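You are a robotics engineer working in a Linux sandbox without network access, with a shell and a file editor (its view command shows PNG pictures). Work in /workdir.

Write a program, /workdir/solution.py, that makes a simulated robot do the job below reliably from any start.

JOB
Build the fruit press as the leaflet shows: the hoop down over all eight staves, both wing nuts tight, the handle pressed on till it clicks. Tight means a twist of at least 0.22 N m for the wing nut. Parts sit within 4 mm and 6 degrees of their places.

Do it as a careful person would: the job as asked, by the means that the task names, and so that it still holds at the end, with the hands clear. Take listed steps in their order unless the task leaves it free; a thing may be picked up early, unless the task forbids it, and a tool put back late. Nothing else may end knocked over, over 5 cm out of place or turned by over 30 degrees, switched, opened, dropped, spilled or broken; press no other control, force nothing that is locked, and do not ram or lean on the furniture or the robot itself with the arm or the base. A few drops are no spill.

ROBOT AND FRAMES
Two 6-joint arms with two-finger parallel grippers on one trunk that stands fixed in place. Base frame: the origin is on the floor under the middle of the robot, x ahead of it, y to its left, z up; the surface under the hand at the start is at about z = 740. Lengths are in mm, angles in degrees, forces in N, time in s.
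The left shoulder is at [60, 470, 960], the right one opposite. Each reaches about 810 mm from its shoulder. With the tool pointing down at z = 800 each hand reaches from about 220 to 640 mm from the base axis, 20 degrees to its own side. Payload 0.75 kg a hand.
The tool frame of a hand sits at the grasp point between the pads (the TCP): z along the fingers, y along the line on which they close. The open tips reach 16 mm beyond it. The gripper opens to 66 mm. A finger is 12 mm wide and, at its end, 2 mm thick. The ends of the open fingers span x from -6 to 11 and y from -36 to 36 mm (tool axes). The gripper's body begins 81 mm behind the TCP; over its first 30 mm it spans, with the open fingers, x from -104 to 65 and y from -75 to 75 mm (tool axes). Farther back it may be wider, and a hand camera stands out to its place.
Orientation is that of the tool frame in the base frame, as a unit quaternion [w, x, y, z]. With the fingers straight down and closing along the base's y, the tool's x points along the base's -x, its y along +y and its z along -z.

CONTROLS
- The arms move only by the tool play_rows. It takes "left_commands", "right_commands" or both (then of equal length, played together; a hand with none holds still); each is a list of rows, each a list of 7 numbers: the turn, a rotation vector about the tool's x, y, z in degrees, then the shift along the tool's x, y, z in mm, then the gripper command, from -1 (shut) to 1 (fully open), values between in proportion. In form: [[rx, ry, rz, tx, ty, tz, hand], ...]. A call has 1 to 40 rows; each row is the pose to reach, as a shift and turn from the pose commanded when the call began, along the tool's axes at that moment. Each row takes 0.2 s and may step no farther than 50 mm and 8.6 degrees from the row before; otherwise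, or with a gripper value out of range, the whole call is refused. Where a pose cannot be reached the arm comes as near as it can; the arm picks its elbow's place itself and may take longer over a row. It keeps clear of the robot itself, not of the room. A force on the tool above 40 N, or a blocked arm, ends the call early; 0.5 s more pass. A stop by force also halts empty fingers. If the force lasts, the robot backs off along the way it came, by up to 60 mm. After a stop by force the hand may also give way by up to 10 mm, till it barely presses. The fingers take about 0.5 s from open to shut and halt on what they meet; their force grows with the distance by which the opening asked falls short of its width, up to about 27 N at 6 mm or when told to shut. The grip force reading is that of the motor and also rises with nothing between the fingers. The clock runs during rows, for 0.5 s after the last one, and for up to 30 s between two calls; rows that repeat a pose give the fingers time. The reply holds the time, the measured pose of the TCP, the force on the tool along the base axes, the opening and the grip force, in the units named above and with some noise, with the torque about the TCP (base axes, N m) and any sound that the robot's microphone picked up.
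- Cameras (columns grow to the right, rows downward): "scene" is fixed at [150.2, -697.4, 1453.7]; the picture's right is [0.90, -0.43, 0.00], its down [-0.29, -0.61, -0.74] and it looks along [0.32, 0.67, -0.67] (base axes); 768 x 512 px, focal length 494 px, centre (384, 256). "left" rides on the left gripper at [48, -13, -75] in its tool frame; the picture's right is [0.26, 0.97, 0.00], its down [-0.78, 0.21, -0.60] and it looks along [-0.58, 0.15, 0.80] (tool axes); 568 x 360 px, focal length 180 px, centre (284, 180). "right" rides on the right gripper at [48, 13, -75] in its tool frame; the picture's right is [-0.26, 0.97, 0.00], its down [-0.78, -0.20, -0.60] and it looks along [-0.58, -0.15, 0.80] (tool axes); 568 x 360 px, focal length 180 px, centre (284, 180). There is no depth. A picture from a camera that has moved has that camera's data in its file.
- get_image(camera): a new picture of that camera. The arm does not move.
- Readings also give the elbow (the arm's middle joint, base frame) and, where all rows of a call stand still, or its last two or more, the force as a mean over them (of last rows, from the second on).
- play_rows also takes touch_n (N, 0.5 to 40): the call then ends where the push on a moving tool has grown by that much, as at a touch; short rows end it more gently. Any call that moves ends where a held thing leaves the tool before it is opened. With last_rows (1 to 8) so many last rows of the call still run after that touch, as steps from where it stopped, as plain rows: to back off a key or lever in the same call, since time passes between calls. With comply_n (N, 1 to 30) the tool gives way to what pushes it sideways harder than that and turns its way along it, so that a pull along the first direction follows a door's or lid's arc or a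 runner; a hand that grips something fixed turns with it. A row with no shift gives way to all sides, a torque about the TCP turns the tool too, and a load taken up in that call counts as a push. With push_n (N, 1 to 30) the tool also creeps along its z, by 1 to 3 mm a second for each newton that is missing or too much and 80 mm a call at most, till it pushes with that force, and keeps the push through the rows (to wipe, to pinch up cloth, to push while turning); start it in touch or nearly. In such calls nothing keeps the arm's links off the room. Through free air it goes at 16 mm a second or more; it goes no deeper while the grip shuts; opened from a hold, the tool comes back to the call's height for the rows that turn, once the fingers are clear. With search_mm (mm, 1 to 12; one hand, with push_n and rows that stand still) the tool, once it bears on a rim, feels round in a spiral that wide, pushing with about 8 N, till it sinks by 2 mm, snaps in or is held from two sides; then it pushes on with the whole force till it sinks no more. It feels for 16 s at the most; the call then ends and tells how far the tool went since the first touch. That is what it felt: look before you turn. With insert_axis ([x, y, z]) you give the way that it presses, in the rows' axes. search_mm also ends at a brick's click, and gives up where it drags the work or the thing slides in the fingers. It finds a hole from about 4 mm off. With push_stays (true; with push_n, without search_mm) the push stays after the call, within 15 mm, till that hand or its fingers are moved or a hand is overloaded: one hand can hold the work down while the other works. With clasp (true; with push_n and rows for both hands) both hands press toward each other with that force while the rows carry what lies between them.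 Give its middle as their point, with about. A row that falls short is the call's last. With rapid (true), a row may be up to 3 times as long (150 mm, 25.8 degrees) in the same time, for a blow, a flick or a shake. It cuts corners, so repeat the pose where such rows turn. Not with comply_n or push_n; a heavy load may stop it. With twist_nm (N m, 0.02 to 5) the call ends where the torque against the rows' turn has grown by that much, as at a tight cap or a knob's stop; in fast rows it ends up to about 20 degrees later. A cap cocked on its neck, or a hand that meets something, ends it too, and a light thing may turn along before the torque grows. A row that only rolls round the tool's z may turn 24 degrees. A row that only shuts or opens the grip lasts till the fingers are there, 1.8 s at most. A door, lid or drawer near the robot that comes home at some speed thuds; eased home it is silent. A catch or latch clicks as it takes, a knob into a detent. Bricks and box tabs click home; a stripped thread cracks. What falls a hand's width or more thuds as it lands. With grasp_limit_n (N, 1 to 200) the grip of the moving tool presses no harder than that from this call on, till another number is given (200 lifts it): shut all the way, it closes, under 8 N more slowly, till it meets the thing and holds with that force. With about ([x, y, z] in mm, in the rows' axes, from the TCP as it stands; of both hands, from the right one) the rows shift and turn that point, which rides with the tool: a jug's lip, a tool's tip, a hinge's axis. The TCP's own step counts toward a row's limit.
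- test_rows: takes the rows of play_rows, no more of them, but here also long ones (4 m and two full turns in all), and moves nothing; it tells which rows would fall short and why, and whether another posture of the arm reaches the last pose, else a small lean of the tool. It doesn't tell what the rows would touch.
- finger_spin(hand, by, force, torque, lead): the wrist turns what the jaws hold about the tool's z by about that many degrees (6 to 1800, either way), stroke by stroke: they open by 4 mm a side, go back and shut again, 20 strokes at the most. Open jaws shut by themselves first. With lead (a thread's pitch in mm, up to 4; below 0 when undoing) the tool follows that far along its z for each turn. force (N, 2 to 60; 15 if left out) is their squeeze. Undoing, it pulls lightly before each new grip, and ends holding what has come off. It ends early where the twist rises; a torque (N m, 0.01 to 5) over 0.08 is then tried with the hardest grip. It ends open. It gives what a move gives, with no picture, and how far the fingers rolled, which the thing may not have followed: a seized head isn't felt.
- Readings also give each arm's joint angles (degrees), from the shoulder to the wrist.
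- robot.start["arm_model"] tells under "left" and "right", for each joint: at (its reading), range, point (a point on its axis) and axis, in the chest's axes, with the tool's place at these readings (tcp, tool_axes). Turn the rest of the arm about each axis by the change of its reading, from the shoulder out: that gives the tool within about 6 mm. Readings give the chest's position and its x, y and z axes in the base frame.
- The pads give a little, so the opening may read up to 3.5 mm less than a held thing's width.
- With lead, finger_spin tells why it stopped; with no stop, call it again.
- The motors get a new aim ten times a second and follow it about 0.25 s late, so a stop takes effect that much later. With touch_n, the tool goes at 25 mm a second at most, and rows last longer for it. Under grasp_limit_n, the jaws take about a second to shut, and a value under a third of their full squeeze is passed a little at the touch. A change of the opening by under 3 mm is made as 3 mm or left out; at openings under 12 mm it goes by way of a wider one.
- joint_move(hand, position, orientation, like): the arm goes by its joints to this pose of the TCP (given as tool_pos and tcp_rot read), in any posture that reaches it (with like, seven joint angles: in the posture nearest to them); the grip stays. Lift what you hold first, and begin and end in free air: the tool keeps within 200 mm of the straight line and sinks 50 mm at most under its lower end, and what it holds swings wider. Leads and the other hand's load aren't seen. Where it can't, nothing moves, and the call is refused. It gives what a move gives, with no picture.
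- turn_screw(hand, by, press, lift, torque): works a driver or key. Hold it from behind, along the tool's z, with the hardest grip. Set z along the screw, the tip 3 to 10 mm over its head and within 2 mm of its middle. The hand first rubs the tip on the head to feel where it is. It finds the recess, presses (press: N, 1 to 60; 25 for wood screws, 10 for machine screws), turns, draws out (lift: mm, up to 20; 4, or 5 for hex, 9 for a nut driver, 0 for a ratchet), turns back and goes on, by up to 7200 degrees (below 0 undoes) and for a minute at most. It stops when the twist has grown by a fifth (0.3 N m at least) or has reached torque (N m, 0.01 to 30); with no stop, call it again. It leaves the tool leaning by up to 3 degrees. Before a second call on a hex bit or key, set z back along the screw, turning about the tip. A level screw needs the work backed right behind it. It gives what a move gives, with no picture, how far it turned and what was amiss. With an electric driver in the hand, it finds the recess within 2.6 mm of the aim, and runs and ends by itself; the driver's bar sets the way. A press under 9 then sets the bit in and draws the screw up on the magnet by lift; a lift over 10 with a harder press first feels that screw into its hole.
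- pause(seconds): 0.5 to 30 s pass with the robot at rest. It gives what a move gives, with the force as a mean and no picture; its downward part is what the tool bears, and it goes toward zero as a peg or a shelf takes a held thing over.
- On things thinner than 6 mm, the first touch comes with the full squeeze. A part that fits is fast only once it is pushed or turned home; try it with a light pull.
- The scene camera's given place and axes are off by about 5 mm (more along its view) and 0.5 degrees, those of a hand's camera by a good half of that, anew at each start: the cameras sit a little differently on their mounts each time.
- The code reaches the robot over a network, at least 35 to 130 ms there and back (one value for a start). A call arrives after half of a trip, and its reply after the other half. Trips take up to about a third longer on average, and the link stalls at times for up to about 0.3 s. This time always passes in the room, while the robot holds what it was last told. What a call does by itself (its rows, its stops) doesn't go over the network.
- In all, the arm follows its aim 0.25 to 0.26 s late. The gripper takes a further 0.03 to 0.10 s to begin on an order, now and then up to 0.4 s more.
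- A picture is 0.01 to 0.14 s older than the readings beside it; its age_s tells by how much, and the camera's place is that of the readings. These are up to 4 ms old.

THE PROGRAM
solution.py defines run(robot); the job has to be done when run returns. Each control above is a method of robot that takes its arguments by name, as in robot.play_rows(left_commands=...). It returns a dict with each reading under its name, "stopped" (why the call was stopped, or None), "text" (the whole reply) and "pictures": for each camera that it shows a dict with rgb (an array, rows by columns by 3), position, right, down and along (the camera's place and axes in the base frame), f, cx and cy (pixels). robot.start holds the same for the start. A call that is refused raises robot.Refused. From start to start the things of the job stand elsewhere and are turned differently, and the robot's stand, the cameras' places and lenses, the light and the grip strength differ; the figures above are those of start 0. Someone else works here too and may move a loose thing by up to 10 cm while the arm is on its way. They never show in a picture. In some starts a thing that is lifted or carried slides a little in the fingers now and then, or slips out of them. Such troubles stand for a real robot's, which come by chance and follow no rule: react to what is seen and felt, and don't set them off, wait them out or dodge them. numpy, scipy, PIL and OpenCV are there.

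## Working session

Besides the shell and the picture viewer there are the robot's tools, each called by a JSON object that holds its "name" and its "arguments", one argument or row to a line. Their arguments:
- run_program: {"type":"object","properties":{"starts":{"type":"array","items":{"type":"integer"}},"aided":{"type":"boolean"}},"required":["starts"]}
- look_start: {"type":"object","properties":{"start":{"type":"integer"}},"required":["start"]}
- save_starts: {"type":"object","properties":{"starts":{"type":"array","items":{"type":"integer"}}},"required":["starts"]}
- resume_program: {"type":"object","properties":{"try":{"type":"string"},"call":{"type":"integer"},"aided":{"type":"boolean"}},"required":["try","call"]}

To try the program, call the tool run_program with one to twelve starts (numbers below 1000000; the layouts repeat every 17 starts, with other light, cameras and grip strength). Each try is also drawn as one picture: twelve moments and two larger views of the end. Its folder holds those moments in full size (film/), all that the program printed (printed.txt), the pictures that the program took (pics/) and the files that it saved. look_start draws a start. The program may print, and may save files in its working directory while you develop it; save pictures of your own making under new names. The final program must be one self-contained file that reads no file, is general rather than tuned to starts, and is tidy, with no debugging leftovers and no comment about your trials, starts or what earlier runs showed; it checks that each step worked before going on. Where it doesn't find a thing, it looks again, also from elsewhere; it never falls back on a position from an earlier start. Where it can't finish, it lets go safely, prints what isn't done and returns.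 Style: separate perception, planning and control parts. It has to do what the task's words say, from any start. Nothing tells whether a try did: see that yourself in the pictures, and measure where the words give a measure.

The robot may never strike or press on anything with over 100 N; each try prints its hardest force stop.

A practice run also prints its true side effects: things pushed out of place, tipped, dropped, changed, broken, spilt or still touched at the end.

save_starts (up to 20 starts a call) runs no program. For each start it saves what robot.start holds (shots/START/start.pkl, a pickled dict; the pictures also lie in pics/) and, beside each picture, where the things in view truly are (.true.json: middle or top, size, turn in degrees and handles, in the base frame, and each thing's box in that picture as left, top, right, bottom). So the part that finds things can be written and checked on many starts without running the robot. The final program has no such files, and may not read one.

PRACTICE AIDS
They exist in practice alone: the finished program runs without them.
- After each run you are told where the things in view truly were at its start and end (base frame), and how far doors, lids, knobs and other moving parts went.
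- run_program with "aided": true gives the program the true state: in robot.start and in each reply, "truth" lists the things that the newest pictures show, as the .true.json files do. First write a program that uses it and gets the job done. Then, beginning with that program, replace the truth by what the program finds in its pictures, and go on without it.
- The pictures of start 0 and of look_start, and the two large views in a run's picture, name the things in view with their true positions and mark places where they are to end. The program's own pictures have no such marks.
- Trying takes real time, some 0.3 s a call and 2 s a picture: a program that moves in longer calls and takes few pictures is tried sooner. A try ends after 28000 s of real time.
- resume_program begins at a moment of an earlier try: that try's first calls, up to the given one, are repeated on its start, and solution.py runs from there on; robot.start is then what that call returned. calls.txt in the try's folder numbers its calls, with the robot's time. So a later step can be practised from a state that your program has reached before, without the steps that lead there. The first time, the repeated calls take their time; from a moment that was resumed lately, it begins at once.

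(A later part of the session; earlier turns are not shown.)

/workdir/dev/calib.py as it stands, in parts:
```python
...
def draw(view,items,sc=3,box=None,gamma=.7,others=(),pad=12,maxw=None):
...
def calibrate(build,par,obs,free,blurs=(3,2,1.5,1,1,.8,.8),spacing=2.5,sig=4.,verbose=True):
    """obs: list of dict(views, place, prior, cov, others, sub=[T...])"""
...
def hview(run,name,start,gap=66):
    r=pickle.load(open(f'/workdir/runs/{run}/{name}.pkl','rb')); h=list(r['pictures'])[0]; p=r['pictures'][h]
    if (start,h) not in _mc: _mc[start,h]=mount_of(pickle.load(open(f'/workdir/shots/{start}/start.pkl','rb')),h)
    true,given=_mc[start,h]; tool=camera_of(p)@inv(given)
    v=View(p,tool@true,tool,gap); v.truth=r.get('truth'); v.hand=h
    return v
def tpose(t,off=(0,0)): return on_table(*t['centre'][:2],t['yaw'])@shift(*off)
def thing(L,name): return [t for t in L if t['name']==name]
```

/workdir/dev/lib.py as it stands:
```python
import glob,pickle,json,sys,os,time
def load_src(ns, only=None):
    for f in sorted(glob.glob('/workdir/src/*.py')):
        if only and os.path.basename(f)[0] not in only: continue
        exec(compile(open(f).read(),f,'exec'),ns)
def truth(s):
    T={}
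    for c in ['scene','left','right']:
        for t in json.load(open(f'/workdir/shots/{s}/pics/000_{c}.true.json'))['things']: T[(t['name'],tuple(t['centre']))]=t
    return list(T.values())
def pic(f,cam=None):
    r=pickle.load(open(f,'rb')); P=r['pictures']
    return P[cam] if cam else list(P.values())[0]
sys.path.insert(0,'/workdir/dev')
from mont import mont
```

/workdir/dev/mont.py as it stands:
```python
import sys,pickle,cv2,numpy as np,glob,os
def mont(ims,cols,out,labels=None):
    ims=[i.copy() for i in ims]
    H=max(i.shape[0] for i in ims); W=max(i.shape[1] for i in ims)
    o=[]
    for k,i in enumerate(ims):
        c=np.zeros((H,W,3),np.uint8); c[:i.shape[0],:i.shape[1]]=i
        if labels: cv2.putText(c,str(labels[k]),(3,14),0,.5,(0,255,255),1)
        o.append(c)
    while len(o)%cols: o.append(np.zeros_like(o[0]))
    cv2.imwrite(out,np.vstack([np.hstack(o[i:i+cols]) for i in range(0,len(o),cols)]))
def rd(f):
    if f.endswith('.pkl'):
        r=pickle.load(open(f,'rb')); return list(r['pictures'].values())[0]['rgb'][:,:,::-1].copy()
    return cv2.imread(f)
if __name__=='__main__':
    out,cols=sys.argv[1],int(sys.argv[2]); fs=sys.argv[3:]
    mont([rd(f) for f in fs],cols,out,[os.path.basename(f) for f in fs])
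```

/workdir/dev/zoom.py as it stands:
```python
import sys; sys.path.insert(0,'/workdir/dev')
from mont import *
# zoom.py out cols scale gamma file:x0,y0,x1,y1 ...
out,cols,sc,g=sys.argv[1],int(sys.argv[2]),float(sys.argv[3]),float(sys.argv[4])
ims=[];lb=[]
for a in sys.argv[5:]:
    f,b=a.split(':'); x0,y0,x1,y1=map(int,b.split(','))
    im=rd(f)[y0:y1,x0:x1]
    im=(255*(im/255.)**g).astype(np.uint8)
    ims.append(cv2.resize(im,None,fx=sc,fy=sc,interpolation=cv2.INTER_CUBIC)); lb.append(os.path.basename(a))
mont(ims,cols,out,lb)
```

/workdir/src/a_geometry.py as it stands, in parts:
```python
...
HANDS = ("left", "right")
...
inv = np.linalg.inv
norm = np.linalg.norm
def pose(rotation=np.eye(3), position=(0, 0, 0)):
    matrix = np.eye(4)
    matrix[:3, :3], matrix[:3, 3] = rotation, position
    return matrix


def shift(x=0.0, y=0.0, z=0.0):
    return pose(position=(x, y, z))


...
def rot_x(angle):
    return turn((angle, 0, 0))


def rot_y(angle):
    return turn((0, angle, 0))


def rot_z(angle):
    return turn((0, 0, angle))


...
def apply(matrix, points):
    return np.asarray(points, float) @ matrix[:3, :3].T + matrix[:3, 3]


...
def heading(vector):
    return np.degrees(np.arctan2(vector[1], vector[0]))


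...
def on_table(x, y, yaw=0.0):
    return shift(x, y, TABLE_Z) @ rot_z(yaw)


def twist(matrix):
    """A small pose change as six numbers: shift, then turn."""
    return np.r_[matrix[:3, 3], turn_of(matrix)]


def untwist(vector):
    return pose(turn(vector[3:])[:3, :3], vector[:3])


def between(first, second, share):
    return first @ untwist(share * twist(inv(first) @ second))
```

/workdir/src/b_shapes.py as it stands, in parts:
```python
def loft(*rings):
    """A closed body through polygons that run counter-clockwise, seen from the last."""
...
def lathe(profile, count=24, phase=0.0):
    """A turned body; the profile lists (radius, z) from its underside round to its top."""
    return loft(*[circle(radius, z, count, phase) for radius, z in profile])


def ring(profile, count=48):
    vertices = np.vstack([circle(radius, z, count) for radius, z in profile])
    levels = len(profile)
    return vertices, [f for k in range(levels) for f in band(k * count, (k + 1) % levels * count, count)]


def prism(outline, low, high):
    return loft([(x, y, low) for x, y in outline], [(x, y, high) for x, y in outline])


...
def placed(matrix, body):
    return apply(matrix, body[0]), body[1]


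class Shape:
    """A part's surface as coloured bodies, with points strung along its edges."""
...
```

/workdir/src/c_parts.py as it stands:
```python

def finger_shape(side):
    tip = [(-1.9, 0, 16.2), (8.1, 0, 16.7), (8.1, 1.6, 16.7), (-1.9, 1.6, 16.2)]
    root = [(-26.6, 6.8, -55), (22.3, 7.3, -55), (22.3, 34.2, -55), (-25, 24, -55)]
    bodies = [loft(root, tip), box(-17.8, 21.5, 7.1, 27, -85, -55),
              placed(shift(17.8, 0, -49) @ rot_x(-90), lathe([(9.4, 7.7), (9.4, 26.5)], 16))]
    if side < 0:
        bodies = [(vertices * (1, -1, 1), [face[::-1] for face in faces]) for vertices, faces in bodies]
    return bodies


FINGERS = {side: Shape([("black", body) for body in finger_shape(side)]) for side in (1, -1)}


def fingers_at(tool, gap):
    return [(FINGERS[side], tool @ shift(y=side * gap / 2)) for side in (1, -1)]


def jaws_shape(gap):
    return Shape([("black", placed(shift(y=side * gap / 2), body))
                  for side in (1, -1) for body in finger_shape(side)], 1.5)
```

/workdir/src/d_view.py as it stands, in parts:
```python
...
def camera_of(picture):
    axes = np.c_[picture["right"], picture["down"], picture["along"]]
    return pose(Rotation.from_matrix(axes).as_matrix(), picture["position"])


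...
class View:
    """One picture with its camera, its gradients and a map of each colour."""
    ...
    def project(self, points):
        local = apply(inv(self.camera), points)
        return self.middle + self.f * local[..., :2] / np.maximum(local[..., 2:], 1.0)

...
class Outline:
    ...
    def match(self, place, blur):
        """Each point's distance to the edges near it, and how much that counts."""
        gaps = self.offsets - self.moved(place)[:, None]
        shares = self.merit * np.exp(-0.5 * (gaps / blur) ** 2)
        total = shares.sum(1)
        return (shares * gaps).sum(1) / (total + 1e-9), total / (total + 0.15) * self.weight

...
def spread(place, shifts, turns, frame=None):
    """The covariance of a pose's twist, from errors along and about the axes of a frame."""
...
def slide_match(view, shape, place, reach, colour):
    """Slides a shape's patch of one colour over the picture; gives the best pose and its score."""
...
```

View /workdir/v/b.png

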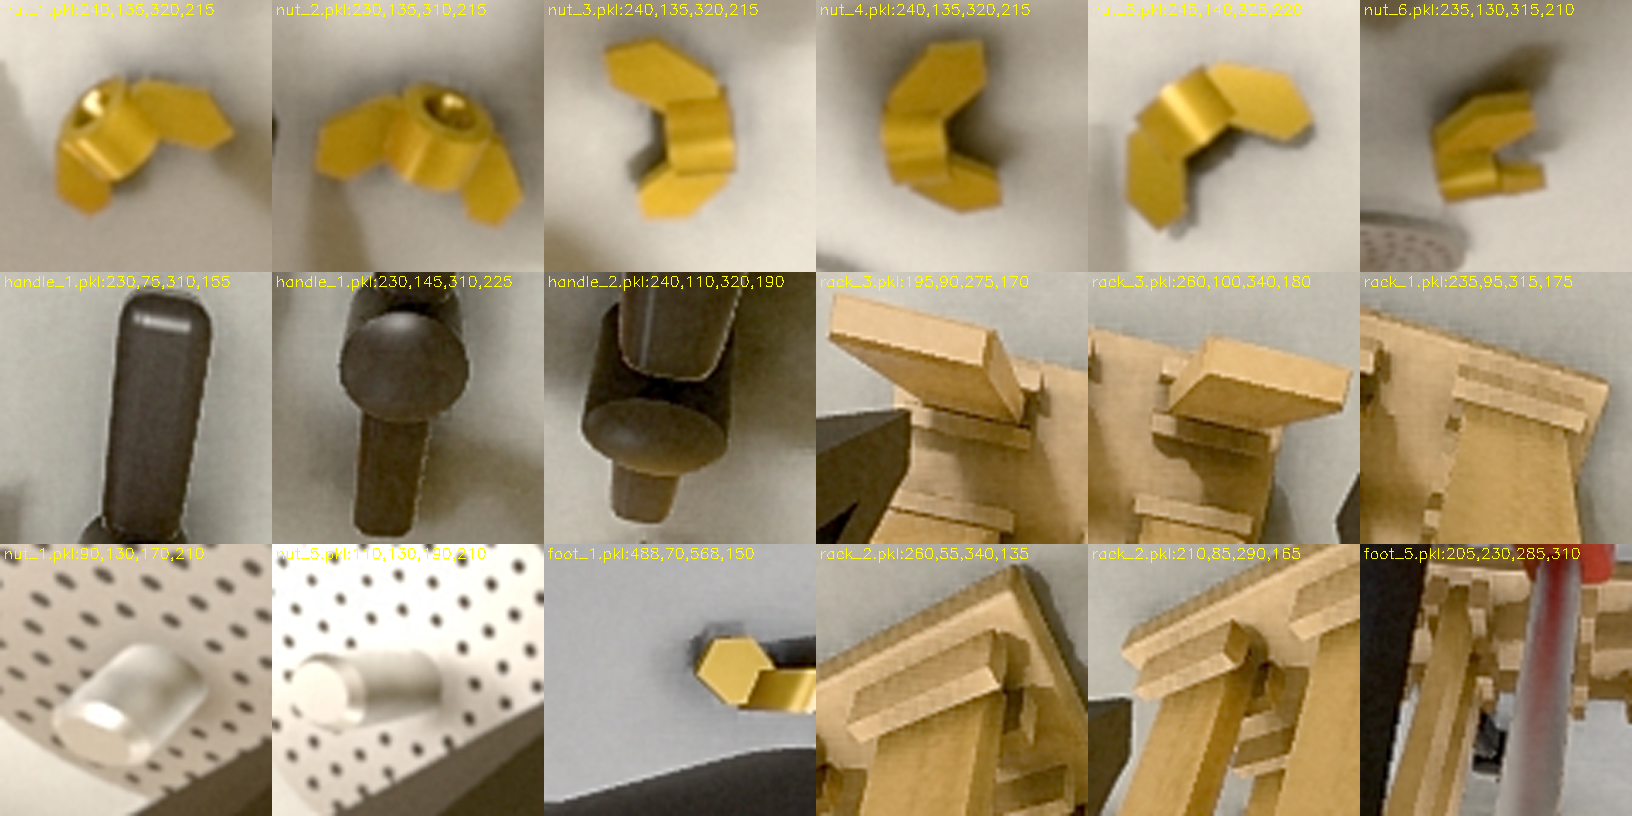

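```bash
cd /workdir/dev && cat > c_rest.py <<'EOF'
from calib import *
def nut(p):
    o=[(p['x0'],p['z0']),(p['x1'],p['z1']),(p['x2'],p['z2']),(p['x3'],p['z3']),(p['x4'],p['z4']),(p['x5'],p['z5'])]
    return [('brass',ring([(p['r'],0),(p['R'],0),(p['R'],p['h']),(p['r2'],p['h'])],16))]+[('brass',placed(rot_z(a)@rot_x(90),prism(o,-p['t'],p['t']))) for a in (0,180)]
def head(p):
    B=[('wood',lathe([(p['R'],0),(p['R'],p['h'])],40)),
       ('red',box(-116,116,-p['w'],p['w'],p['b0'],p['b1'])),
       ('red',lathe([(p['cR'],p['c0']),(p['cR'],p['c1'])],24)),
       ('steel',lathe([(p['sR'],p['h']),(p['sR'],p['sz']),(p['pR'],p['sz']),(p['pR'],121-p['ch']),(p['tR'],121)],16))]
    B+=[('hole',placed(shift(s*p['hx']),lathe([(p['hR'],p['b1']-.1),(p['hR'],p['b1']+.1)],12))) for s in (1,-1)]
    return B
def hoop(p): return [('black',ring([(p['r0'],0),(p['R'],0),(p['R'],18),(p['r'],18),(p['r'],p['z1'])],48))]
def disc(p): return [('steel',lathe([(p['R'],0),(p['R'],p['h'])],40)),('steel',lathe([(p['r'],p['h']),(p['r'],26-p['c']),(p['r']-p['c'],26)],16))]
def handle(p):
    w,c,a,b=p['w'],p['c'],p['z0'],p['z1']
    o=[(-w+c,a),(w-c,a),(w,a+c),(w,b-c),(w-c,b),(-w+c,b),(-w,b-c),(-w,a+c)]
    sec=lambda k,y:[((x)*k,y,(z-(a+b)/2)*k+(a+b)/2) for x,z in o]
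    return [('black',lathe([(p['R'],0),(p['R'],p['h']),(p['R']*.5,23)],20)),('black',loft(sec(.75,p['L']),sec(1,p['L']-2),sec(1,2-p['L']),sec(.75,-p['L'])))]
def rack(p):
    B=[('wood',box(-p['X'],p['X'],-p['Y'],p['Y'],0,p['h']))]
    for x in (-35,35):
        for y in (-75,-25,25,75):
            B.append(('wood',box(x-p['sw'],x+p['sw'],y-p['st'],y+p['st'],12,p['sz'])))
            for a,b in ((p['a'],p['b']),(-p['b'],-p['a'])): B.append(('wood',box(x-p['l'],x+p['l'],y+a,y+b,p['h'],26)))
    return B
P=dict(nut=dict(r=5,r2=4,R=9,h=12,t=2,x0=7,z0=1,x1=15,z1=4,x2=21,z2=13,x3=19,z3=22,x4=12,z4=20,x5=7,z5=11),
head=dict(R=46,h=10,w=15,b0=55,b1=67,cR=14,c0=48,c1=77,sR=7,sz=105,pR=5,ch=3,tR=3,hx=101,hR=5),
hoop=dict(r0=62,R=69.5,r=52,z1=14),disc=dict(R=44.5,h=3,r=7,c=1.5),handle=dict(R=13,h=20,w=7,c=2,z0=5,z1=19,L=55),
rack=dict(X=65,Y=95,h=12,sw=17,st=5,sz=112,a=6,b=11,l=23))
NAME=dict(nut='wing nut',head='press head',hoop='hoop',disc='strainer disc',handle='press handle',rack='stave rack')
COL=dict(nut='brass',head='red',hoop='black',disc=None,handle='black',rack='wood')
A='003_start0'; B_='004_start1'
V=dict(nut=[(A,0,'nut_1 nut_2 nut_3 nut_4 nut_5 nut_6')],head=[(A,0,'head_0 head_1 head_2 head_3 foot_b'),(B_,1,'head_0 head_1 head_2 head_3 fing_1')],
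hoop=[(A,0,'hoop_0 hoop_1 head_3 foot_a')],disc=[(A,0,'disc_0 nut_1 nut_5 nut_4 nut_3'),(B_,1,'foot_2 foot_3 foot_4')],handle=[(A,0,'handle_0 handle_1 handle_2 rack_2')],rack=[(A,0,'rack_0 rack_1 rack_2 rack_3 handle_0'),(B_,1,'foot_1 foot_2 foot_4 foot_5 post_1')])
name=sys.argv[1]; build=globals()[name]; par=P[name]; S=Shape(build(par),1.5 if name=='nut' else 2.5)
def cands(t):
    T=tpose(t)
    if name=='nut': return [T@rot_z(a)@shift(0,11,9)@rot_x(90) for a in (0,180)]
    return [T]
obs=[]
def add(v,ts,nm,scene):
    t=min(ts,key=lambda t:norm(v.project(np.array(t['centre']))-v.middle)); Fs=[]
    for T in cands(t):
        cov=spread(T,(4,4,7),.5,v.camera) if scene else spread(T,5,2.5,v.tool)
        st=slide_match(v,S,T,12 if scene else 30,COL[name])[0] if COL[name] else T
        for i in range(1 if scene else 5):
            F=Fit([v],S,T,cov,start=st@untwist(rng.normal(size=6)*[3,3,3,2,2,2]*(i>0)),blurs=(6,4,3,2,1)); Fs.append((F.support,F,T,cov))
    s,F,T,cov=max(Fs,key=lambda x:x[0]); obs.append(dict(views=[v],place=F.place,prior=T,cov=cov,name=nm))
rng=np.random.default_rng(0)
for run,st,ns in V[name]:
    for n in ns.split():
        v=hview(run,n,st); add(v,thing(v.truth,NAME[name]),n,False)
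nh=len(obs)
if name!='nut':
  for s in (1,2,3,8,9,10,11,13):
    d=pickle.load(open(f'/workdir/shots/{s}/start.pkl','rb')); add(View(d['pictures']['scene']),thing(truth(s),NAME[name]),s,True)
fixed=dict(nut='R',head='R',hoop='R',disc='R',handle='L',rack='')[name].split()
par=calibrate(build,par,obs,[k for k in par if k not in fixed],blurs=(4,3,3,2,2,2,1.5,1.5,1,1,1,.8,.8),verbose=False,spacing=1.5 if name=='nut' else 2.5,sig=2)
S=Shape(build(par),1.5 if name=='nut' else 2.5)
for o in obs[:nh]:
    v=o['views'][0]; print(o['name'],round(o['fit'].support,2),twist(inv(v.tool)@o['prior']@inv(o['place'])@v.tool))
cv2.imwrite(f'/tmp/{name}.png',np.hstack([cv2.copyMakeBorder(i,0,300-i.shape[0],0,400-i.shape[1],0) for i in [draw(o['views'][0],[(S,o['place'])],maxw=(399,299),pad=6) for o in (obs[:nh][::max(1,nh//4)]+obs[nh:])[:4]]]))
EOF
for n in nut head hoop disc handle rack; do echo == $n; python3 c_rest.py $n; done; python3 -c "
import cv2,numpy as np
cv2.imwrite('/workdir/v/a.png',np.vstack([cv2.imread(f'/tmp/{n}.png') for n in 'nut head hoop disc handle rack'.split()]))"
```

```text
== nut
r=5.3, r2=3.6, R=9.0, h=12.1, t=1.7, x0=8.7, z0=0.1, x1=13.6, z1=3.7, x2=20.9, z2=12.2, x3=19.8, z3=21.8, x4=13.1, z4=21.7, x5=5.2, z5=11.9
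weak: {'r2': np.float64(1.4), 'x1': np.float64(0.8), 'z1': np.float64(0.8), 'x5': np.float64(0.7), 'z5': np.float64(0.9)}
nut_1 0.61 [-0.83  4.55  1.53  1.34 -2.03 -5.22]
nut_2 0.69 [-4.5   0.35  1.19  1.29 -0.41 -5.78]
nut_3 0.73 [-4.22 -4.72  2.55  0.84  2.05 -5.67]
nut_4 0.67 [ 4.06  1.95  1.56 -2.36 -1.39 -5.21]
nut_5 0.78 [-3.22  0.74  4.93  1.08 -1.32 -4.16]
nut_6 0.69 [ 4.1   3.65 -3.51 -2.41 -1.69 -4.08]
== head
R=46.0, h=10.2, w=13.8, b0=49.7, b1=62.5, cR=13.8, c0=48.5, c1=75.1, sR=7.3, sz=105.3, pR=4.9, ch=3.7, tR=3.4, hx=100.3, hR=4.6
weak: {'c0': np.float64(0.4), 'ch': np.float64(0.6)}
head_0 0.65 [-1.12  1.89  0.4   2.68 -1.8  -4.16]
head_1 0.7 [ 1.79  1.7   1.07 -0.22 -3.02 -4.01]
head_2 0.75 [ 2.79  5.9  -7.07 -1.88 -2.57 -4.4 ]
head_3 0.73 [-0.63  0.07  7.63  0.61 -3.25 -3.08]
foot_b 0.83 [-1.37  6.2  -0.78  1.46 -2.78 -2.85]
head_0 0.77 [ 0.17 -2.03  0.99 -0.39  1.27  2.56]
head_1 0.76 [ 3.15  1.16  1.11 -0.89  0.71  2.49]
head_2 0.79 [-0.44  4.95  1.07 -0.37 -0.37  2.44]
head_3 0.78 [ 0.12 -0.79  0.53 -0.67  1.    2.27]
fing_1 0.73 [ 1.04 -1.22 -1.28 -1.02  0.9   2.02]
== hoop
r0=68.5, R=69.5, r=51.3, z1=18.0
weak: {}
hoop_0 0.7 [ 3.77  6.97 -3.25  1.67 -1.67 -2.66]
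hoop_1 0.66 [ 3.17  0.56  2.15  1.33 -1.5  -0.41]
head_3 0.44 [ -0.66   5.37 -16.38   0.88   0.25  -2.77]
foot_a 0.67 [-3.04 10.76 -6.65  1.41 -3.24 -2.09]
== disc
R=44.5, h=0.6, r=6.9, c=0.6
weak: {}
disc_0 0.69 [-3.57  7.47  2.76  2.36 -1.14 -1.35]
nut_1 0.38 [ 1.02  3.24 -2.47 -0.02 -1.61  1.19]
nut_5 0.69 [-8.6  -0.79  8.38  0.69 -4.38 -0.6 ]
nut_4 0.7 [ 2.48  4.98 -8.44 -3.92  0.84 -1.29]
nut_3 0.74 [ 0.35 -5.97  5.01  3.6   4.92 -1.01]
foot_2 0.75 [ 1.26  3.38  1.22  0.29 -2.17  1.18]
foot_3 0.78 [ 2.71 -1.04  0.58 -0.39  0.88  2.63]
foot_4 0.67 [ 1.37  6.11  3.93  0.64 -0.87  3.4 ]
== handle
R=12.9, h=19.3, w=7.2, c=-0.1, z0=4.3, z1=14.8, L=55.0
weak: {}
handle_0 0.72 [-2.45  8.88  1.63 -1.64  1.58 -0.99]
handle_1 0.72 [-2.5   8.32 -0.18 -1.6   2.2  -1.09]
handle_2 0.64 [-13.94  12.77   7.56  -3.26  -1.2   -1.38]
rack_2 0.54 [ 2.61  3.51 -9.16  3.01 -3.24 -1.85]
== rack
X=64.7, Y=94.7, h=11.2, sw=17.0, st=5.0, sz=110.2, a=6.7, b=13.4, l=21.9
weak: {}
rack_0 0.71 [-2.12  5.63 -0.98 -0.55  3.33 -0.72]
rack_1 0.69 [ 0.28  4.05 -1.09  0.61  3.25 -1.07]
rack_2 0.7 [-4.85 -0.62 -1.23  2.45 -0.12 -1.56]
rack_3 0.72 [10.11  7.48 11.98  0.44  6.93 -0.35]
handle_0 0.74 [-3.7   6.29 -2.48 -2.    2.8  -1.49]
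foot_1 0.64 [ 1.42  3.6   0.08 -0.67 -0.5   2.35]
foot_2 0.68 [-1.23  4.46  0.4   0.14 -0.7   2.32]
foot_4 0.57 [ 2.27  1.72 -0.05 -1.02  0.2   2.24]
foot_5 0.54 [ 2.95  1.84 -1.8  -1.15  0.53  2.23]
post_1 0.63 [ 1.53 -1.04 -1.5   0.14  0.92  2.41]
```

View /workdir/v/a.png

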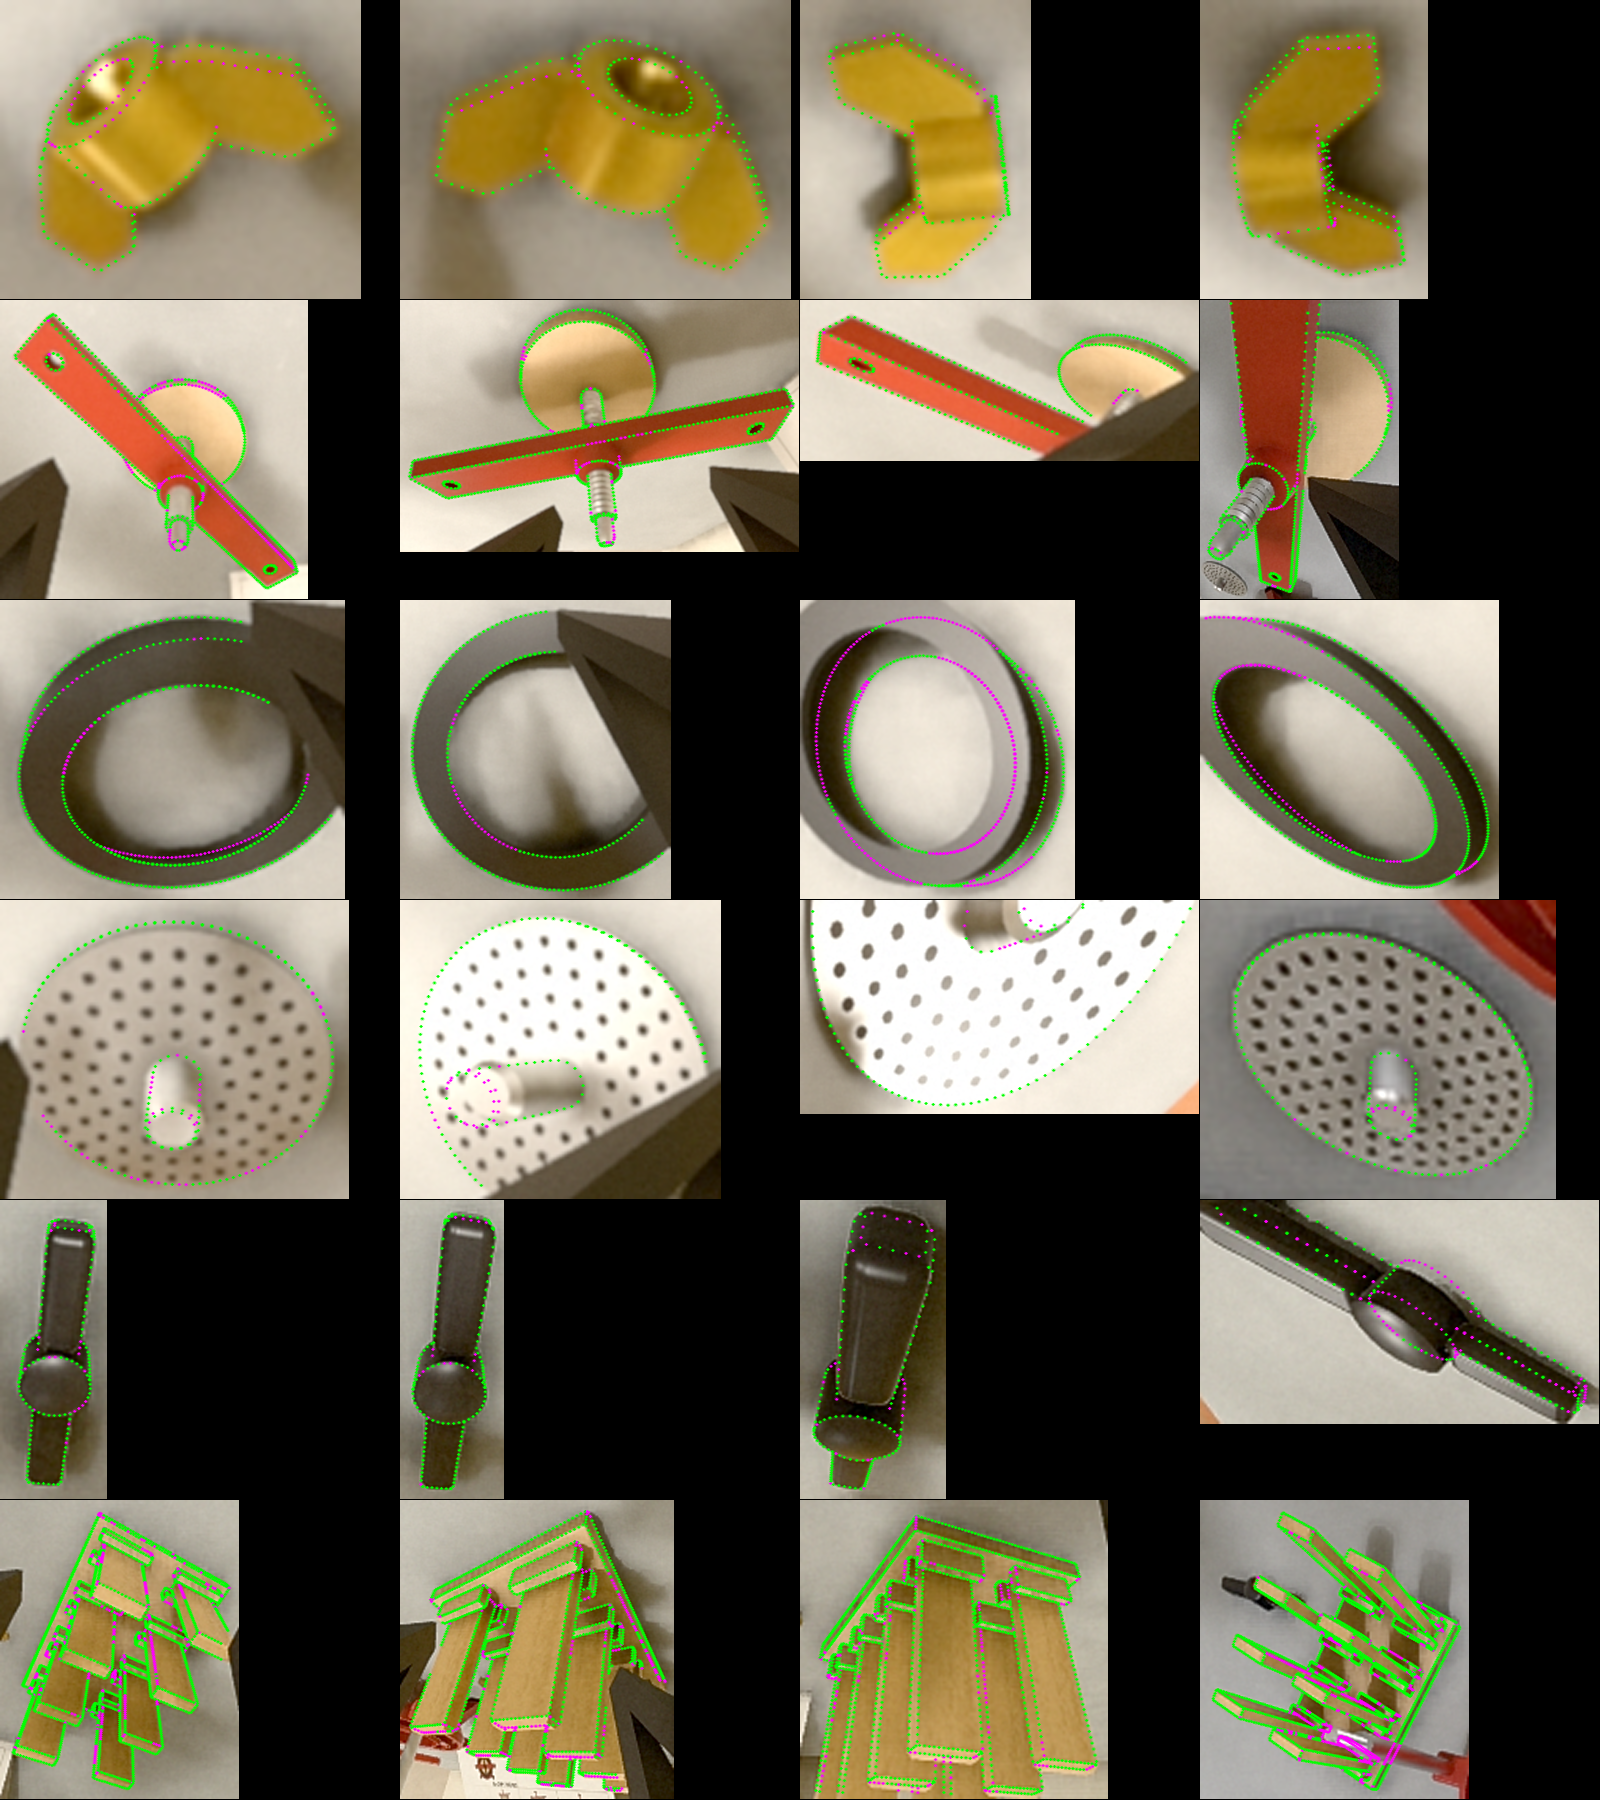

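```bash
cd /workdir && cat >> src/a_geometry.py <<'EOF'

SHOULDER = {"left": np.array([60.0, 470.0, 960.0]), "right": np.array([60.0, -470.0, 960.0])}
SENSE = {"left": -1, "right": 1}
UPPER_ARM, FOREARM, WRIST, CRANK = 305.85, 300.0, 199.8, 11.227
JOINT_RANGE = np.array([[-170, 170], [-100, 68], [2, 170], [-170, 170], [-100, 122], [-171, 171.0]])
FULL_REACH = 598.0
POINTING_DOWN = pose(np.diag([-1.0, 1.0, -1.0]))


def other(hand):
    return HANDS[hand == "left"]


def forward(hand, joints):
    sense = SENSE[hand]
    elbow = shift(*SHOULDER[hand]) @ rot_z(sense * joints[0]) @ rot_y(joints[1] + CRANK) @ shift(z=UPPER_ARM)
    wrist = elbow @ rot_y(joints[2] - CRANK) @ shift(z=FOREARM) @ rot_z(sense * joints[3])
    return wrist @ rot_y(joints[4]) @ rot_z(sense * joints[5]) @ shift(z=WRIST)


def stretch(hand, tool):
    """The distance from the shoulder to the wrist."""
    return norm(tool[:3, 3] - WRIST * tool[:3, 2] - SHOULDER[hand])


def inverse(hand, tool):
    """The joint angles for a tool pose with the elbow up; beyond reach, those of the straight arm."""
    sense = SENSE[hand]
    wrist = tool[:3, 3] - WRIST * tool[:3, 2] - SHOULDER[hand]
    bend = np.arccos(np.clip((wrist @ wrist - UPPER_ARM ** 2 - FOREARM ** 2) / (2 * UPPER_ARM * FOREARM), -1, 1))
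    lean = np.degrees(np.arctan2(norm(wrist[:2]), wrist[2])
                      - np.arctan2(FOREARM * np.sin(bend), UPPER_ARM + FOREARM * np.cos(bend)))
    local = (rot_z(heading(wrist)) @ rot_y(lean + np.degrees(bend))).T @ tool
    return np.array([sense * heading(wrist), lean - CRANK, np.degrees(bend) + CRANK, sense * heading(local[:2, 2]),
                     np.degrees(np.arccos(np.clip(local[2, 2], -1, 1))), sense * heading(local[2, :2] * (-1, 1))])


def reachable(hand, tool, slack=0.0):
    joints = inverse(hand, tool)
    return bool(stretch(hand, tool) <= FULL_REACH - slack and joints[4] > 12
                and (joints > JOINT_RANGE[:, 0]).all() and (joints < JOINT_RANGE[:, 1]).all())


def outward(hand, point, lean=0.0, roll=0.0):
    """The tool at a point, pointing down but leaning away from its shoulder, then rolled."""
    away = heading(np.asarray(point, float) - SHOULDER[hand])
    return shift(*point) @ rot_z(away) @ rot_y(-lean) @ POINTING_DOWN @ rot_z(roll)

EOF
cat >> src/c_parts.py <<'EOF'

POST_X, POST_TOP, SHOULDER_Z, RIM_RADIUS, RIM_TOP = 100.8, 211.0, 185.8, 82.4, 61.6
FLOOR_Z, WALL_TOP, POCKET_RADIUS = 49.8, 65.8, 55.2


def foot_shape():
    def octagon(profile):
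        return placed(rot_z(22.5), ring([(r / np.cos(np.pi / 8), z) for r, z in profile], 8))

    def wedge(inner, outer, half, z):
        return [(inner, -0.3, z), (outer, -half, z), (outer, half, z), (inner, 0.3, z)]

    def pad(inner, outer, half, z):
        return [(inner, -half, z), (outer, -half, z), (outer, half, z), (inner, half, z)]

    def spout(y, half, low, high):
        return [(-half, y, low), (half, y, low), (half, y, high), (-half, y, high)]

    red = [lathe([(75.9, 36.1), (85.4, 49.2), (85.4, RIM_TOP), (79.3, RIM_TOP), (79.3, FLOOR_Z)], 48),
           octagon([(49.9, FLOOR_Z), (49.9, 62.4), (48.2, WALL_TOP), (46.3, WALL_TOP), (46.3, FLOOR_Z)]),
           octagon([(64.6, FLOOR_Z), (64.6, WALL_TOP), (62.8, WALL_TOP), (60.5, 62.1), (60.5, FLOOR_Z)]),
           loft(spout(-81.4, 16, 42, 59.4), spout(-112.6, 7.1, 42.5, 47))]
    red += [placed(rot_z(22.5 + 45 * k), loft(wedge(48.3, 63.1, 6.7, 61.8), wedge(51.4, 63.6, 5.4, WALL_TOP)))
            for k in range(8)]
    red += [placed(rot_z(45 + 90 * k), loft(pad(89.4, 107.2, 9.3, 3), pad(54.5, 75.8, 12.2, 38))) for k in range(4)]
    red += [placed(rot_z(a), box(82.4, 114, -12.9, 12.9, 41.5, 59.1)) for a in (0, 180)]
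    pads = [placed(rot_z(45 + 90 * k) @ shift(98.5), lathe([(14.1, 0), (14.1, 3)], 16)) for k in range(4)]
    post = lathe([(7, 59.1), (7, SHOULDER_Z), (4, SHOULDER_Z), (4, POST_TOP - 1), (3, POST_TOP)], 16)
    return Shape([("red", body) for body in red] + [("black", body) for body in pads]
                 + [("steel", placed(shift(x), post)) for x in (POST_X, -POST_X)])


def rack_shape():
    walls = [box(x - 21.9, x + 21.9, y + side * 10 - 3.3, y + side * 10 + 3.3, 11.5, 26)
             for x, y in RACK_SLOTS for side in (1, -1)]
    return Shape([("wood", body) for body in [box(-64.7, 64.7, -94.7, 94.7, 0, 11.5), *walls]])


def head_shape():
    spindle = lathe([(7.3, 10.2), (7.3, PEG_ROOT), (4.9, PEG_ROOT), (4.9, 117.3), (3.4, PEG_TOP)], 16)
    holes = [("hole", placed(shift(x), lathe([(4.6, BAR_TOP - 0.1), (4.6, BAR_TOP + 0.1)], 12)))
             for x in (POST_X, -POST_X)]
    return Shape([("wood", lathe([(46, 0), (46, 10.2)], 40)), ("red", box(-116, 116, -13.8, 13.8, BAR_LOW, BAR_TOP)),
                  ("red", lathe([(13.8, 48.5), (13.8, 75.1)])), ("steel", spindle), *holes])


def nut_shape():
    wing = prism([(8.7, 0.1), (13.6, 3.7), (20.9, 12.2), (19.8, 21.8), (13.1, 21.7), (5.2, 11.9)], -1.8, 1.8)
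    return Shape([("brass", ring([(5.3, 0), (9, 0), (9, 12.1), (3.6, 12.1)], 16))]
                 + [("brass", placed(rot_z(a) @ rot_x(90), wing)) for a in (0, 180)], 1.5)


def handle_shape():
    def section(scale, y):
        corners = [(-5, -6), (5, -6), (7, -4), (7, 4), (5, 6), (-5, 6), (-7, 4), (-7, -4)]
        return [(x * scale, y, 10 + z * scale) for x, z in corners]

    bar = loft(section(0.75, 55), section(1, 53), section(1, -53), section(0.75, -55))
    return Shape([("black", lathe([(12.9, 0), (12.9, 19.5), (6.5, 23)], 20)), ("black", bar)], 2.0)


RACK_SLOTS = [(x, y) for x in (-35, 35) for y in (-75, -25, 25, 75)]
BAR_LOW, BAR_TOP, PEG_ROOT, PEG_TOP = 49.7, 62.5, 105.3, 121.0
FOOT, RACK, HEAD, NUT, HANDLE = foot_shape(), rack_shape(), head_shape(), nut_shape(), handle_shape()
STAVE = Shape([("wood", box(-17, 17, -5, 5, 0, 100))], 2.0)
HOOP = Shape([("black", ring([(66, 0), (69.5, 0), (69.5, 18), (51.3, 18), (51.3, 15)]))])
DISC = Shape([("steel", lathe([(44.5, 0), (44.5, 2)], 40)), ("steel", lathe([(7, 2), (7, 25), (6, 26)], 16))])

EOF
cat > src/h_control.py <<'EOF'

# =============================================================================
# Control: the arms, the grippers and the cameras
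# =============================================================================

class Trouble(Exception):
    """A step did not go as it should."""


def tool_of(reply, hand):
    w, x, y, z = reply[hand + "_tcp_rot"]
    return pose(Rotation.from_quat([x, y, z, w]).as_matrix(), reply[hand + "_tool_pos"])


def straight(start, end, step=35.0, turning=7.0):
    change = twist(inv(start) @ end)
    count = int(max(1, np.ceil(norm(change[:3]) / step), np.ceil(norm(change[3:]) / turning)))
    return [between(start, end, (k + 1) / count) for k in range(count)]


class Arm:
    """One arm, in the frame of its own readings."""

    def __init__(self, robot, hand):
        self.robot, self.hand = robot, hand
        self.read(robot.start)
        self.command, self.opening = self.tool, 66.0
        self.given_mount = inv(self.tool) @ camera_of(robot.start["pictures"][hand])
        self.mount = self.given_mount

    def read(self, reply):
        self.reply, self.tool = reply, tool_of(reply, self.hand)
        self.gap = max(reply[self.hand + "_finger_gap"], 0.0)
        self.force = np.array(reply[self.hand + "_contact_force"])

    def call(self, name, **arguments):
        try:
            reply = getattr(self.robot, name)(**arguments)
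        except self.robot.Refused as refusal:
            raise Trouble(f"{name} was refused: {refusal}") from refusal
        self.read(reply)
        return reply

    def play(self, poses, **options):
        """Runs through the poses, one a row; false if the call was stopped on the way."""
        while poses:
            rows = []
            for target in poses[:40]:
                change = twist(inv(self.command) @ target)
                if rows and norm(change[3:]) > 160:
                    break
                rows.append([*change[3:].tolist(), *change[:3].tolist(), self.opening / 33.0 - 1])
            reply = self.call("play_rows", **{self.hand + "_commands": rows}, **options)
            if reply["stopped"] or "out of reach" in reply["text"]:
                self.command = self.tool
                return False
            self.command, poses = poses[len(rows) - 1], poses[len(rows):]
        return True

    def line(self, target, step=35.0, **options):
        return self.play(straight(self.command, target, step), **options)

    def grip(self, opening, **options):
        self.opening = float(np.clip(opening, 0, 66))
        self.play([self.command] * 2, **options)
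        return self.gap

    def look(self):
        picture = self.robot.get_image(camera=self.hand)["pictures"][self.hand]
        self.tool = camera_of(picture) @ inv(self.given_mount)
        return View(picture, self.tool @ self.mount, self.tool, self.gap)

    def calibrate(self, picture):
        """Finds where the camera truly sits, from the fingers in its picture."""
        view = View(picture)
        tool = view.camera @ inv(self.given_mount)
        fit = Fit([view], jaws_shape(self.gap), tool, spread(tool, (2.5, 2.5, 4), 0.3, view.camera),
                  blurs=(10, 7, 5, 3, 2, 1, 1))
        self.mount = inv(fit.place) @ view.camera
        return fit.support

EOF
cat > dev/devtools.py <<'EOF'

import pickle, time
np.set_printoptions(precision=1, suppress=True, linewidth=200)
class Spy:
    """Wraps the robot: logs every call, keeps the newest truth."""
    def __init__(s, robot):
        s.r=robot; s.start=robot.start; s.Refused=robot.Refused; s.log=[]; s.truth=robot.start.get('truth'); s.n=0
    def __getattr__(s, name):
        def f(**k):
            r=getattr(s.r,name)(**k); s.n+=1
            s.log.append((name,k,{a:b for a,b in r.items() if a!='pictures'}))
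            if 'truth' in r: s.truth=r['truth']
            if name=='get_image': s.pic=r
            extra=[l for l in r['text'].split('\n') if not re.match(r'(left|right)_|chest|t:|taken|(left|right) joints allow|stops so far|every row',l)]
            if extra: print('   #',s.n,name,extra)
            return r
        return f
    def save(s): pickle.dump(s.log,open('log.pkl','wb'))
def keep(view,name,**k):
    pickle.dump(dict(rgb=view.rgb.astype(np.uint8),camera=view.camera,tool=view.tool,gap=view.gap,f=view.f,middle=view.middle,**k),open(name+'.view','wb'))
def tpose(t,off=(0,0)): return on_table(*t['centre'][:2],t['yaw'])@shift(*off)
def thing(L,name): return [t for t in L if t['name']==name]
def jline(a,target):
    q0,q1=inverse(a.hand,a.command),inverse(a.hand,target)
    assert reachable(a.hand,target),(target,q1,stretch(a.hand,target))
    for n in range(1,200):
        P=[forward(a.hand,q0+(q1-q0)*(k+1)/n) for k in range(n)]
        D=np.array([twist(inv(x)@y) for x,y in zip([a.command]+P,P)])
        if norm(D[:,:3],axis=1).max()<45 and norm(D[:,3:],axis=1).max()<8: break
    return a.play(P)
def locate(v,S,T,col,reach=30):
    cov=spread(T,6,3,v.tool)+spread(T,(2,2,0),(0,0,1))
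    st=slide_match(v,S,T,reach,col)[0] if col else T
    rng=np.random.default_rng(0); best=None
    for i in range(4):
        F=Fit([v],S,T,cov,start=st@untwist(rng.normal(size=6)*[2,2,2,1.5,1.5,1.5]*(i>0)),blurs=(7,4,2.5,1.5,.8))
        if best is None or F.support>best.support: best=F
        if best.support>.6: break
    return best
EOF
cat > dev/build.sh <<'EOF'
#!/bin/bash
# build.sh [extra files...] -> solution.py
cd /workdir; cat src/*.py "$@" > solution.py; python3 -c "import ast;ast.parse(open('solution.py').read())" && wc -l solution.py
EOF
chmod +x dev/build.sh
cat > dev/e4.py <<'EOF'
def run(robot):
    robot=Spy(robot); A={h:Arm(robot,h) for h in HANDS}
    for h in HANDS: print(h,A[h].calibrate(robot.start['pictures'][h]),A[h].mount[:3,3])
    F0=tpose(thing(robot.truth,'press foot')[0],(0,13.5)); c=F0[:3,3]
    rng=np.random.default_rng(1); n=0
    for h in HANDS: jline(A[h],outward(h,[250,-SENSE[h]*400,1080]))
    for h in HANDS:
        a=A[h]; k=0
        while k<22:
            low = k>=16
            p=np.array([rng.uniform(250,520),-SENSE[h]*rng.uniform(-40,330),rng.uniform(1000,1080)])
            if low: p=np.array([rng.uniform(280,c[0]-200),-SENSE[h]*rng.uniform(-20,60) ,rng.uniform(800,950)])
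            T=outward(h,p,rng.uniform(-15,35) if not low else rng.uniform(-10,10),rng.uniform(-150,150))
            if not reachable(h,T): continue
            pc=apply(inv(T@a.mount),c+(0,0,60)); uv=180*pc[:2]/pc[2]
            if pc[2]<50 or abs(uv[0])>200 or not -140<uv[1]<-20: continue
            if k==16: jline(a,outward(h,[290,-SENSE[h]*50,1030]))
            jline(a,T); v=a.look(); keep(v,f'e_{h}_{k}',foot=F0,joints=a.reply[h+'_joint angles'],cmd=a.command); k+=1
        jline(a,outward(h,[290,-SENSE[h]*50,1030])); jline(a,outward(h,[250,-SENSE[h]*400,1080]))
    # drag
    a=A['right']; h='right'
    ang=195; u=np.array([np.cos(np.radians(ang)),np.sin(np.radians(ang)),0])
    G=inv(F0)@shift(*(c+u*RIM_RADIUS+(0,0,RIM_TOP-9)))@rot_z(ang-90)@rot_y(15)@POINTING_DOWN@shift(-3,0,-16)
    if not reachable(h,F0@G): G=inv(F0)@shift(*(c+u*RIM_RADIUS+(0,0,RIM_TOP-9)))@rot_z(ang+90)@rot_y(-15)@POINTING_DOWN@shift(-3,0,-16)
    print(inverse(h,F0@G),stretch(h,F0@G))
    a.grip(20)
    jline(a,outward(h,[330,-100,1030])); F=F0
    for back in (80,30,15):
        T=F@G@shift(z=-back); jline(a,T) if back==80 else a.line(a.command@inv(a.tool)@T)
        v=a.look(); f=locate(v,FOOT,F,'red'); F=f.place; print(back,f.support,twist(inv(F@G)@a.tool)); keep(v,f'drag{back}')
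    a.line(a.command@inv(a.tool)@F@G,10); print('at',twist(inv(F@G)@a.tool),a.force)
    print('gap',a.grip(0)); keep(a.look(),'drag0')
    for i in range(12):
        ok=a.line(shift(*(u*12))@a.command,6); print(ok,a.tool[:3,3],a.command[:3,3]-a.tool[:3,3],a.force,a.gap,thing(robot.truth,'press foot')[0]['centre'])
    keep(a.look(),'drag1')
    a.line(a.tool); a.grip(20); a.line(a.command@shift(z=-80)); robot.get_image(camera='scene')
    robot.save()
EOF
dev/build.sh dev/devtools.py dev/e4.py
```

```text
700 solution.py
```

{"name": "run_program", "arguments": {
  "starts": [13,12],
  "aided": true
}}

```text
start 13: the program crashed; ended at 179 s after 108 calls; force stops 0; side effects: none; picture: runs/006_start13/film.png
truly, at the start (base frame, mm): press foot middle [565.0, -31.0, 845.0], turned -90.0 degrees; strainer disc middle [388.0, -223.0, 753.0], turned -101.0 degrees; stave middle [436.0, 231.0, 802.0], turned -98.0 degrees; stave middle [486.0, 224.0, 802.0], turned -98.0 degrees; stave middle [536.0, 217.0, 802.0], turned -98.0 degrees; stave middle [585.0, 210.0, 802.0], turned -98.0 degrees; stave middle [427.0, 162.0, 802.0], turned -98.0 degrees; stave middle [476.0, 155.0, 802.0], turned -98.0 degrees; stave middle [526.0, 148.0, 802.0], turned -98.0 degrees; stave middle [575.0, 141.0, 802.0], turned -98.0 degrees; hoop middle [402.0, -378.0, 749.0], turned 178.0 degrees; press head middle [647.0, -346.0, 800.0], turned -81.0 degrees; wing nut middle [302.0, -81.0, 749.0], turned -2.0 degrees; wing nut middle [315.0, 42.0, 749.0], turned 147.0 degrees; press handle middle [743.0, 227.0, 751.0], turned -88.0 degrees; stave rack middle [506.0, 186.0, 753.0], turned -98.0 degrees
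truly, at the end (base frame, mm): press foot middle [565.0, -31.0, 845.0], turned -90.0 degrees; strainer disc middle [388.0, -223.0, 753.0], turned -101.0 degrees; stave middle [436.0, 231.0, 802.0], turned -98.0 degrees; stave middle [486.0, 224.0, 802.0], turned -98.0 degrees; stave middle [536.0, 217.0, 802.0], turned -98.0 degrees; stave middle [585.0, 210.0, 802.0], turned -98.0 degrees; stave middle [427.0, 162.0, 802.0], turned -98.0 degrees; stave middle [476.0, 155.0, 802.0], turned -98.0 degrees; stave middle [526.0, 148.0, 802.0], turned -98.0 degrees; stave middle [575.0, 141.0, 802.0], turned -98.0 degrees; hoop middle [402.0, -378.0, 749.0], turned 178.0 degrees; press head middle [647.0, -346.0, 800.0], turned -81.0 degrees; wing nut middle [302.0, -81.0, 749.0], turned -2.0 degrees; wing nut middle [315.0, 42.0, 749.0], turned 147.0 degrees; press handle middle [743.0, 227.0, 751.0], turned -88.0 degrees; stave rack middle [506.0, 186.0, 753.0], turned -98.0 degrees
left 0.6257479044041674 [ 45.7 -11.8 -73.2]
right 0.6351160965426947 [ 46.2   9.9 -74.3]
[ 47.8  75.   11.2 -12.8 101.7 121. ] 634.304342264564
Traceback (most recent call last):
  File "solution.py", line 692, in run
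    T=F@G@shift(z=-back); jline(a,T) if back==80 else a.line(a.command@inv(a.tool)@T)
                          ~~~~~^^^^^
  File "solution.py", line 649, in jline
    assert reachable(a.hand,target),(target,q1,stretch(a.hand,target))
           ~~~~~~~~~^^^^^^^^^^^^^^^
AssertionError: (array([[ -0.2,   1. ,   0.1, 493.2],
       [  0.9,   0.3,  -0.3, -31.1],
       [ -0.3,   0. ,  -1. , 886.1],
       [  0. ,   0. ,   0. ,   1. ]]), array([ 49.3,  68.3,  11.2, -13. , 108.6, 121. ]), np.float64(655.2872462007279))

start 12: the program crashed; ended at 160 s after 106 calls; force stops 0; side effects: none; picture: runs/006_start12/film.png
truly, at the start (base frame, mm): press foot middle [581.0, -75.0, 845.0], turned 102.0 degrees; strainer disc middle [394.0, -127.0, 753.0], turned 3.0 degrees; stave middle [454.0, 187.0, 802.0], turned -93.0 degrees; stave middle [504.0, 185.0, 802.0], turned -93.0 degrees; stave middle [554.0, 182.0, 802.0], turned -93.0 degrees; stave middle [604.0, 180.0, 802.0], turned -93.0 degrees; stave middle [451.0, 117.0, 802.0], turned -93.0 degrees; stave middle [501.0, 115.0, 802.0], turned -93.0 degrees; stave middle [551.0, 112.0, 802.0], turned -93.0 degrees; stave middle [601.0, 110.0, 802.0], turned -93.0 degrees; hoop middle [384.0, -444.0, 749.0], turned -100.0 degrees; press head middle [621.0, -409.0, 800.0], turned 83.0 degrees; wing nut middle [361.0, 129.0, 749.0], turned -153.0 degrees; wing nut middle [388.0, -29.0, 749.0], turned -20.0 degrees; press handle middle [547.0, 318.0, 751.0], turned 158.0 degrees; stave rack middle [528.0, 148.0, 753.0], turned -93.0 degrees
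truly, at the end (base frame, mm): press foot middle [581.0, -75.0, 845.0], turned 102.0 degrees; strainer disc middle [394.0, -127.0, 753.0], turned 3.0 degrees; stave middle [454.0, 187.0, 802.0], turned -93.0 degrees; stave middle [504.0, 185.0, 802.0], turned -93.0 degrees; stave middle [554.0, 182.0, 802.0], turned -93.0 degrees; stave middle [604.0, 180.0, 802.0], turned -93.0 degrees; stave middle [451.0, 117.0, 802.0], turned -93.0 degrees; stave middle [501.0, 115.0, 802.0], turned -93.0 degrees; stave middle [551.0, 112.0, 802.0], turned -93.0 degrees; stave middle [601.0, 110.0, 802.0], turned -93.0 degrees; hoop middle [384.0, -444.0, 749.0], turned -100.0 degrees; press head middle [621.0, -409.0, 800.0], turned 83.0 degrees; wing nut middle [361.0, 129.0, 749.0], turned -153.0 degrees; wing nut middle [388.0, -29.0, 749.0], turned -20.0 degrees; press handle middle [547.0, 318.0, 751.0], turned 158.0 degrees; stave rack middle [528.0, 148.0, 753.0], turned -93.0 degrees
left 0.6069011527723526 [ 48.7 -12.1 -72.8]
right 0.6195745048602547 [ 51.4  15.3 -77.3]
[ 46.   64.6  32.1 -12.8  91.2 -58.4] 595.8549802816343
Traceback (most recent call last):
  File "solution.py", line 692, in run
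    T=F@G@shift(z=-back); jline(a,T) if back==80 else a.line(a.command@inv(a.tool)@T)
                          ~~~~~^^^^^
  File "solution.py", line 649, in jline
    assert reachable(a.hand,target),(target,q1,stretch(a.hand,target))
           ~~~~~~~~~^^^^^^^^^^^^^^^
AssertionError: (array([[  0.2,  -1. ,   0.1, 481. ],
       [ -0.9,  -0.3,  -0.2, -72.3],
       [  0.3,   0. ,  -1. , 884.6],
       [  0. ,   0. ,   0. ,   1. ]]), array([ 47.7,  67.8,  11.2, -13.3, 108.7, -60.8]), np.float64(616.7211666515343))
```

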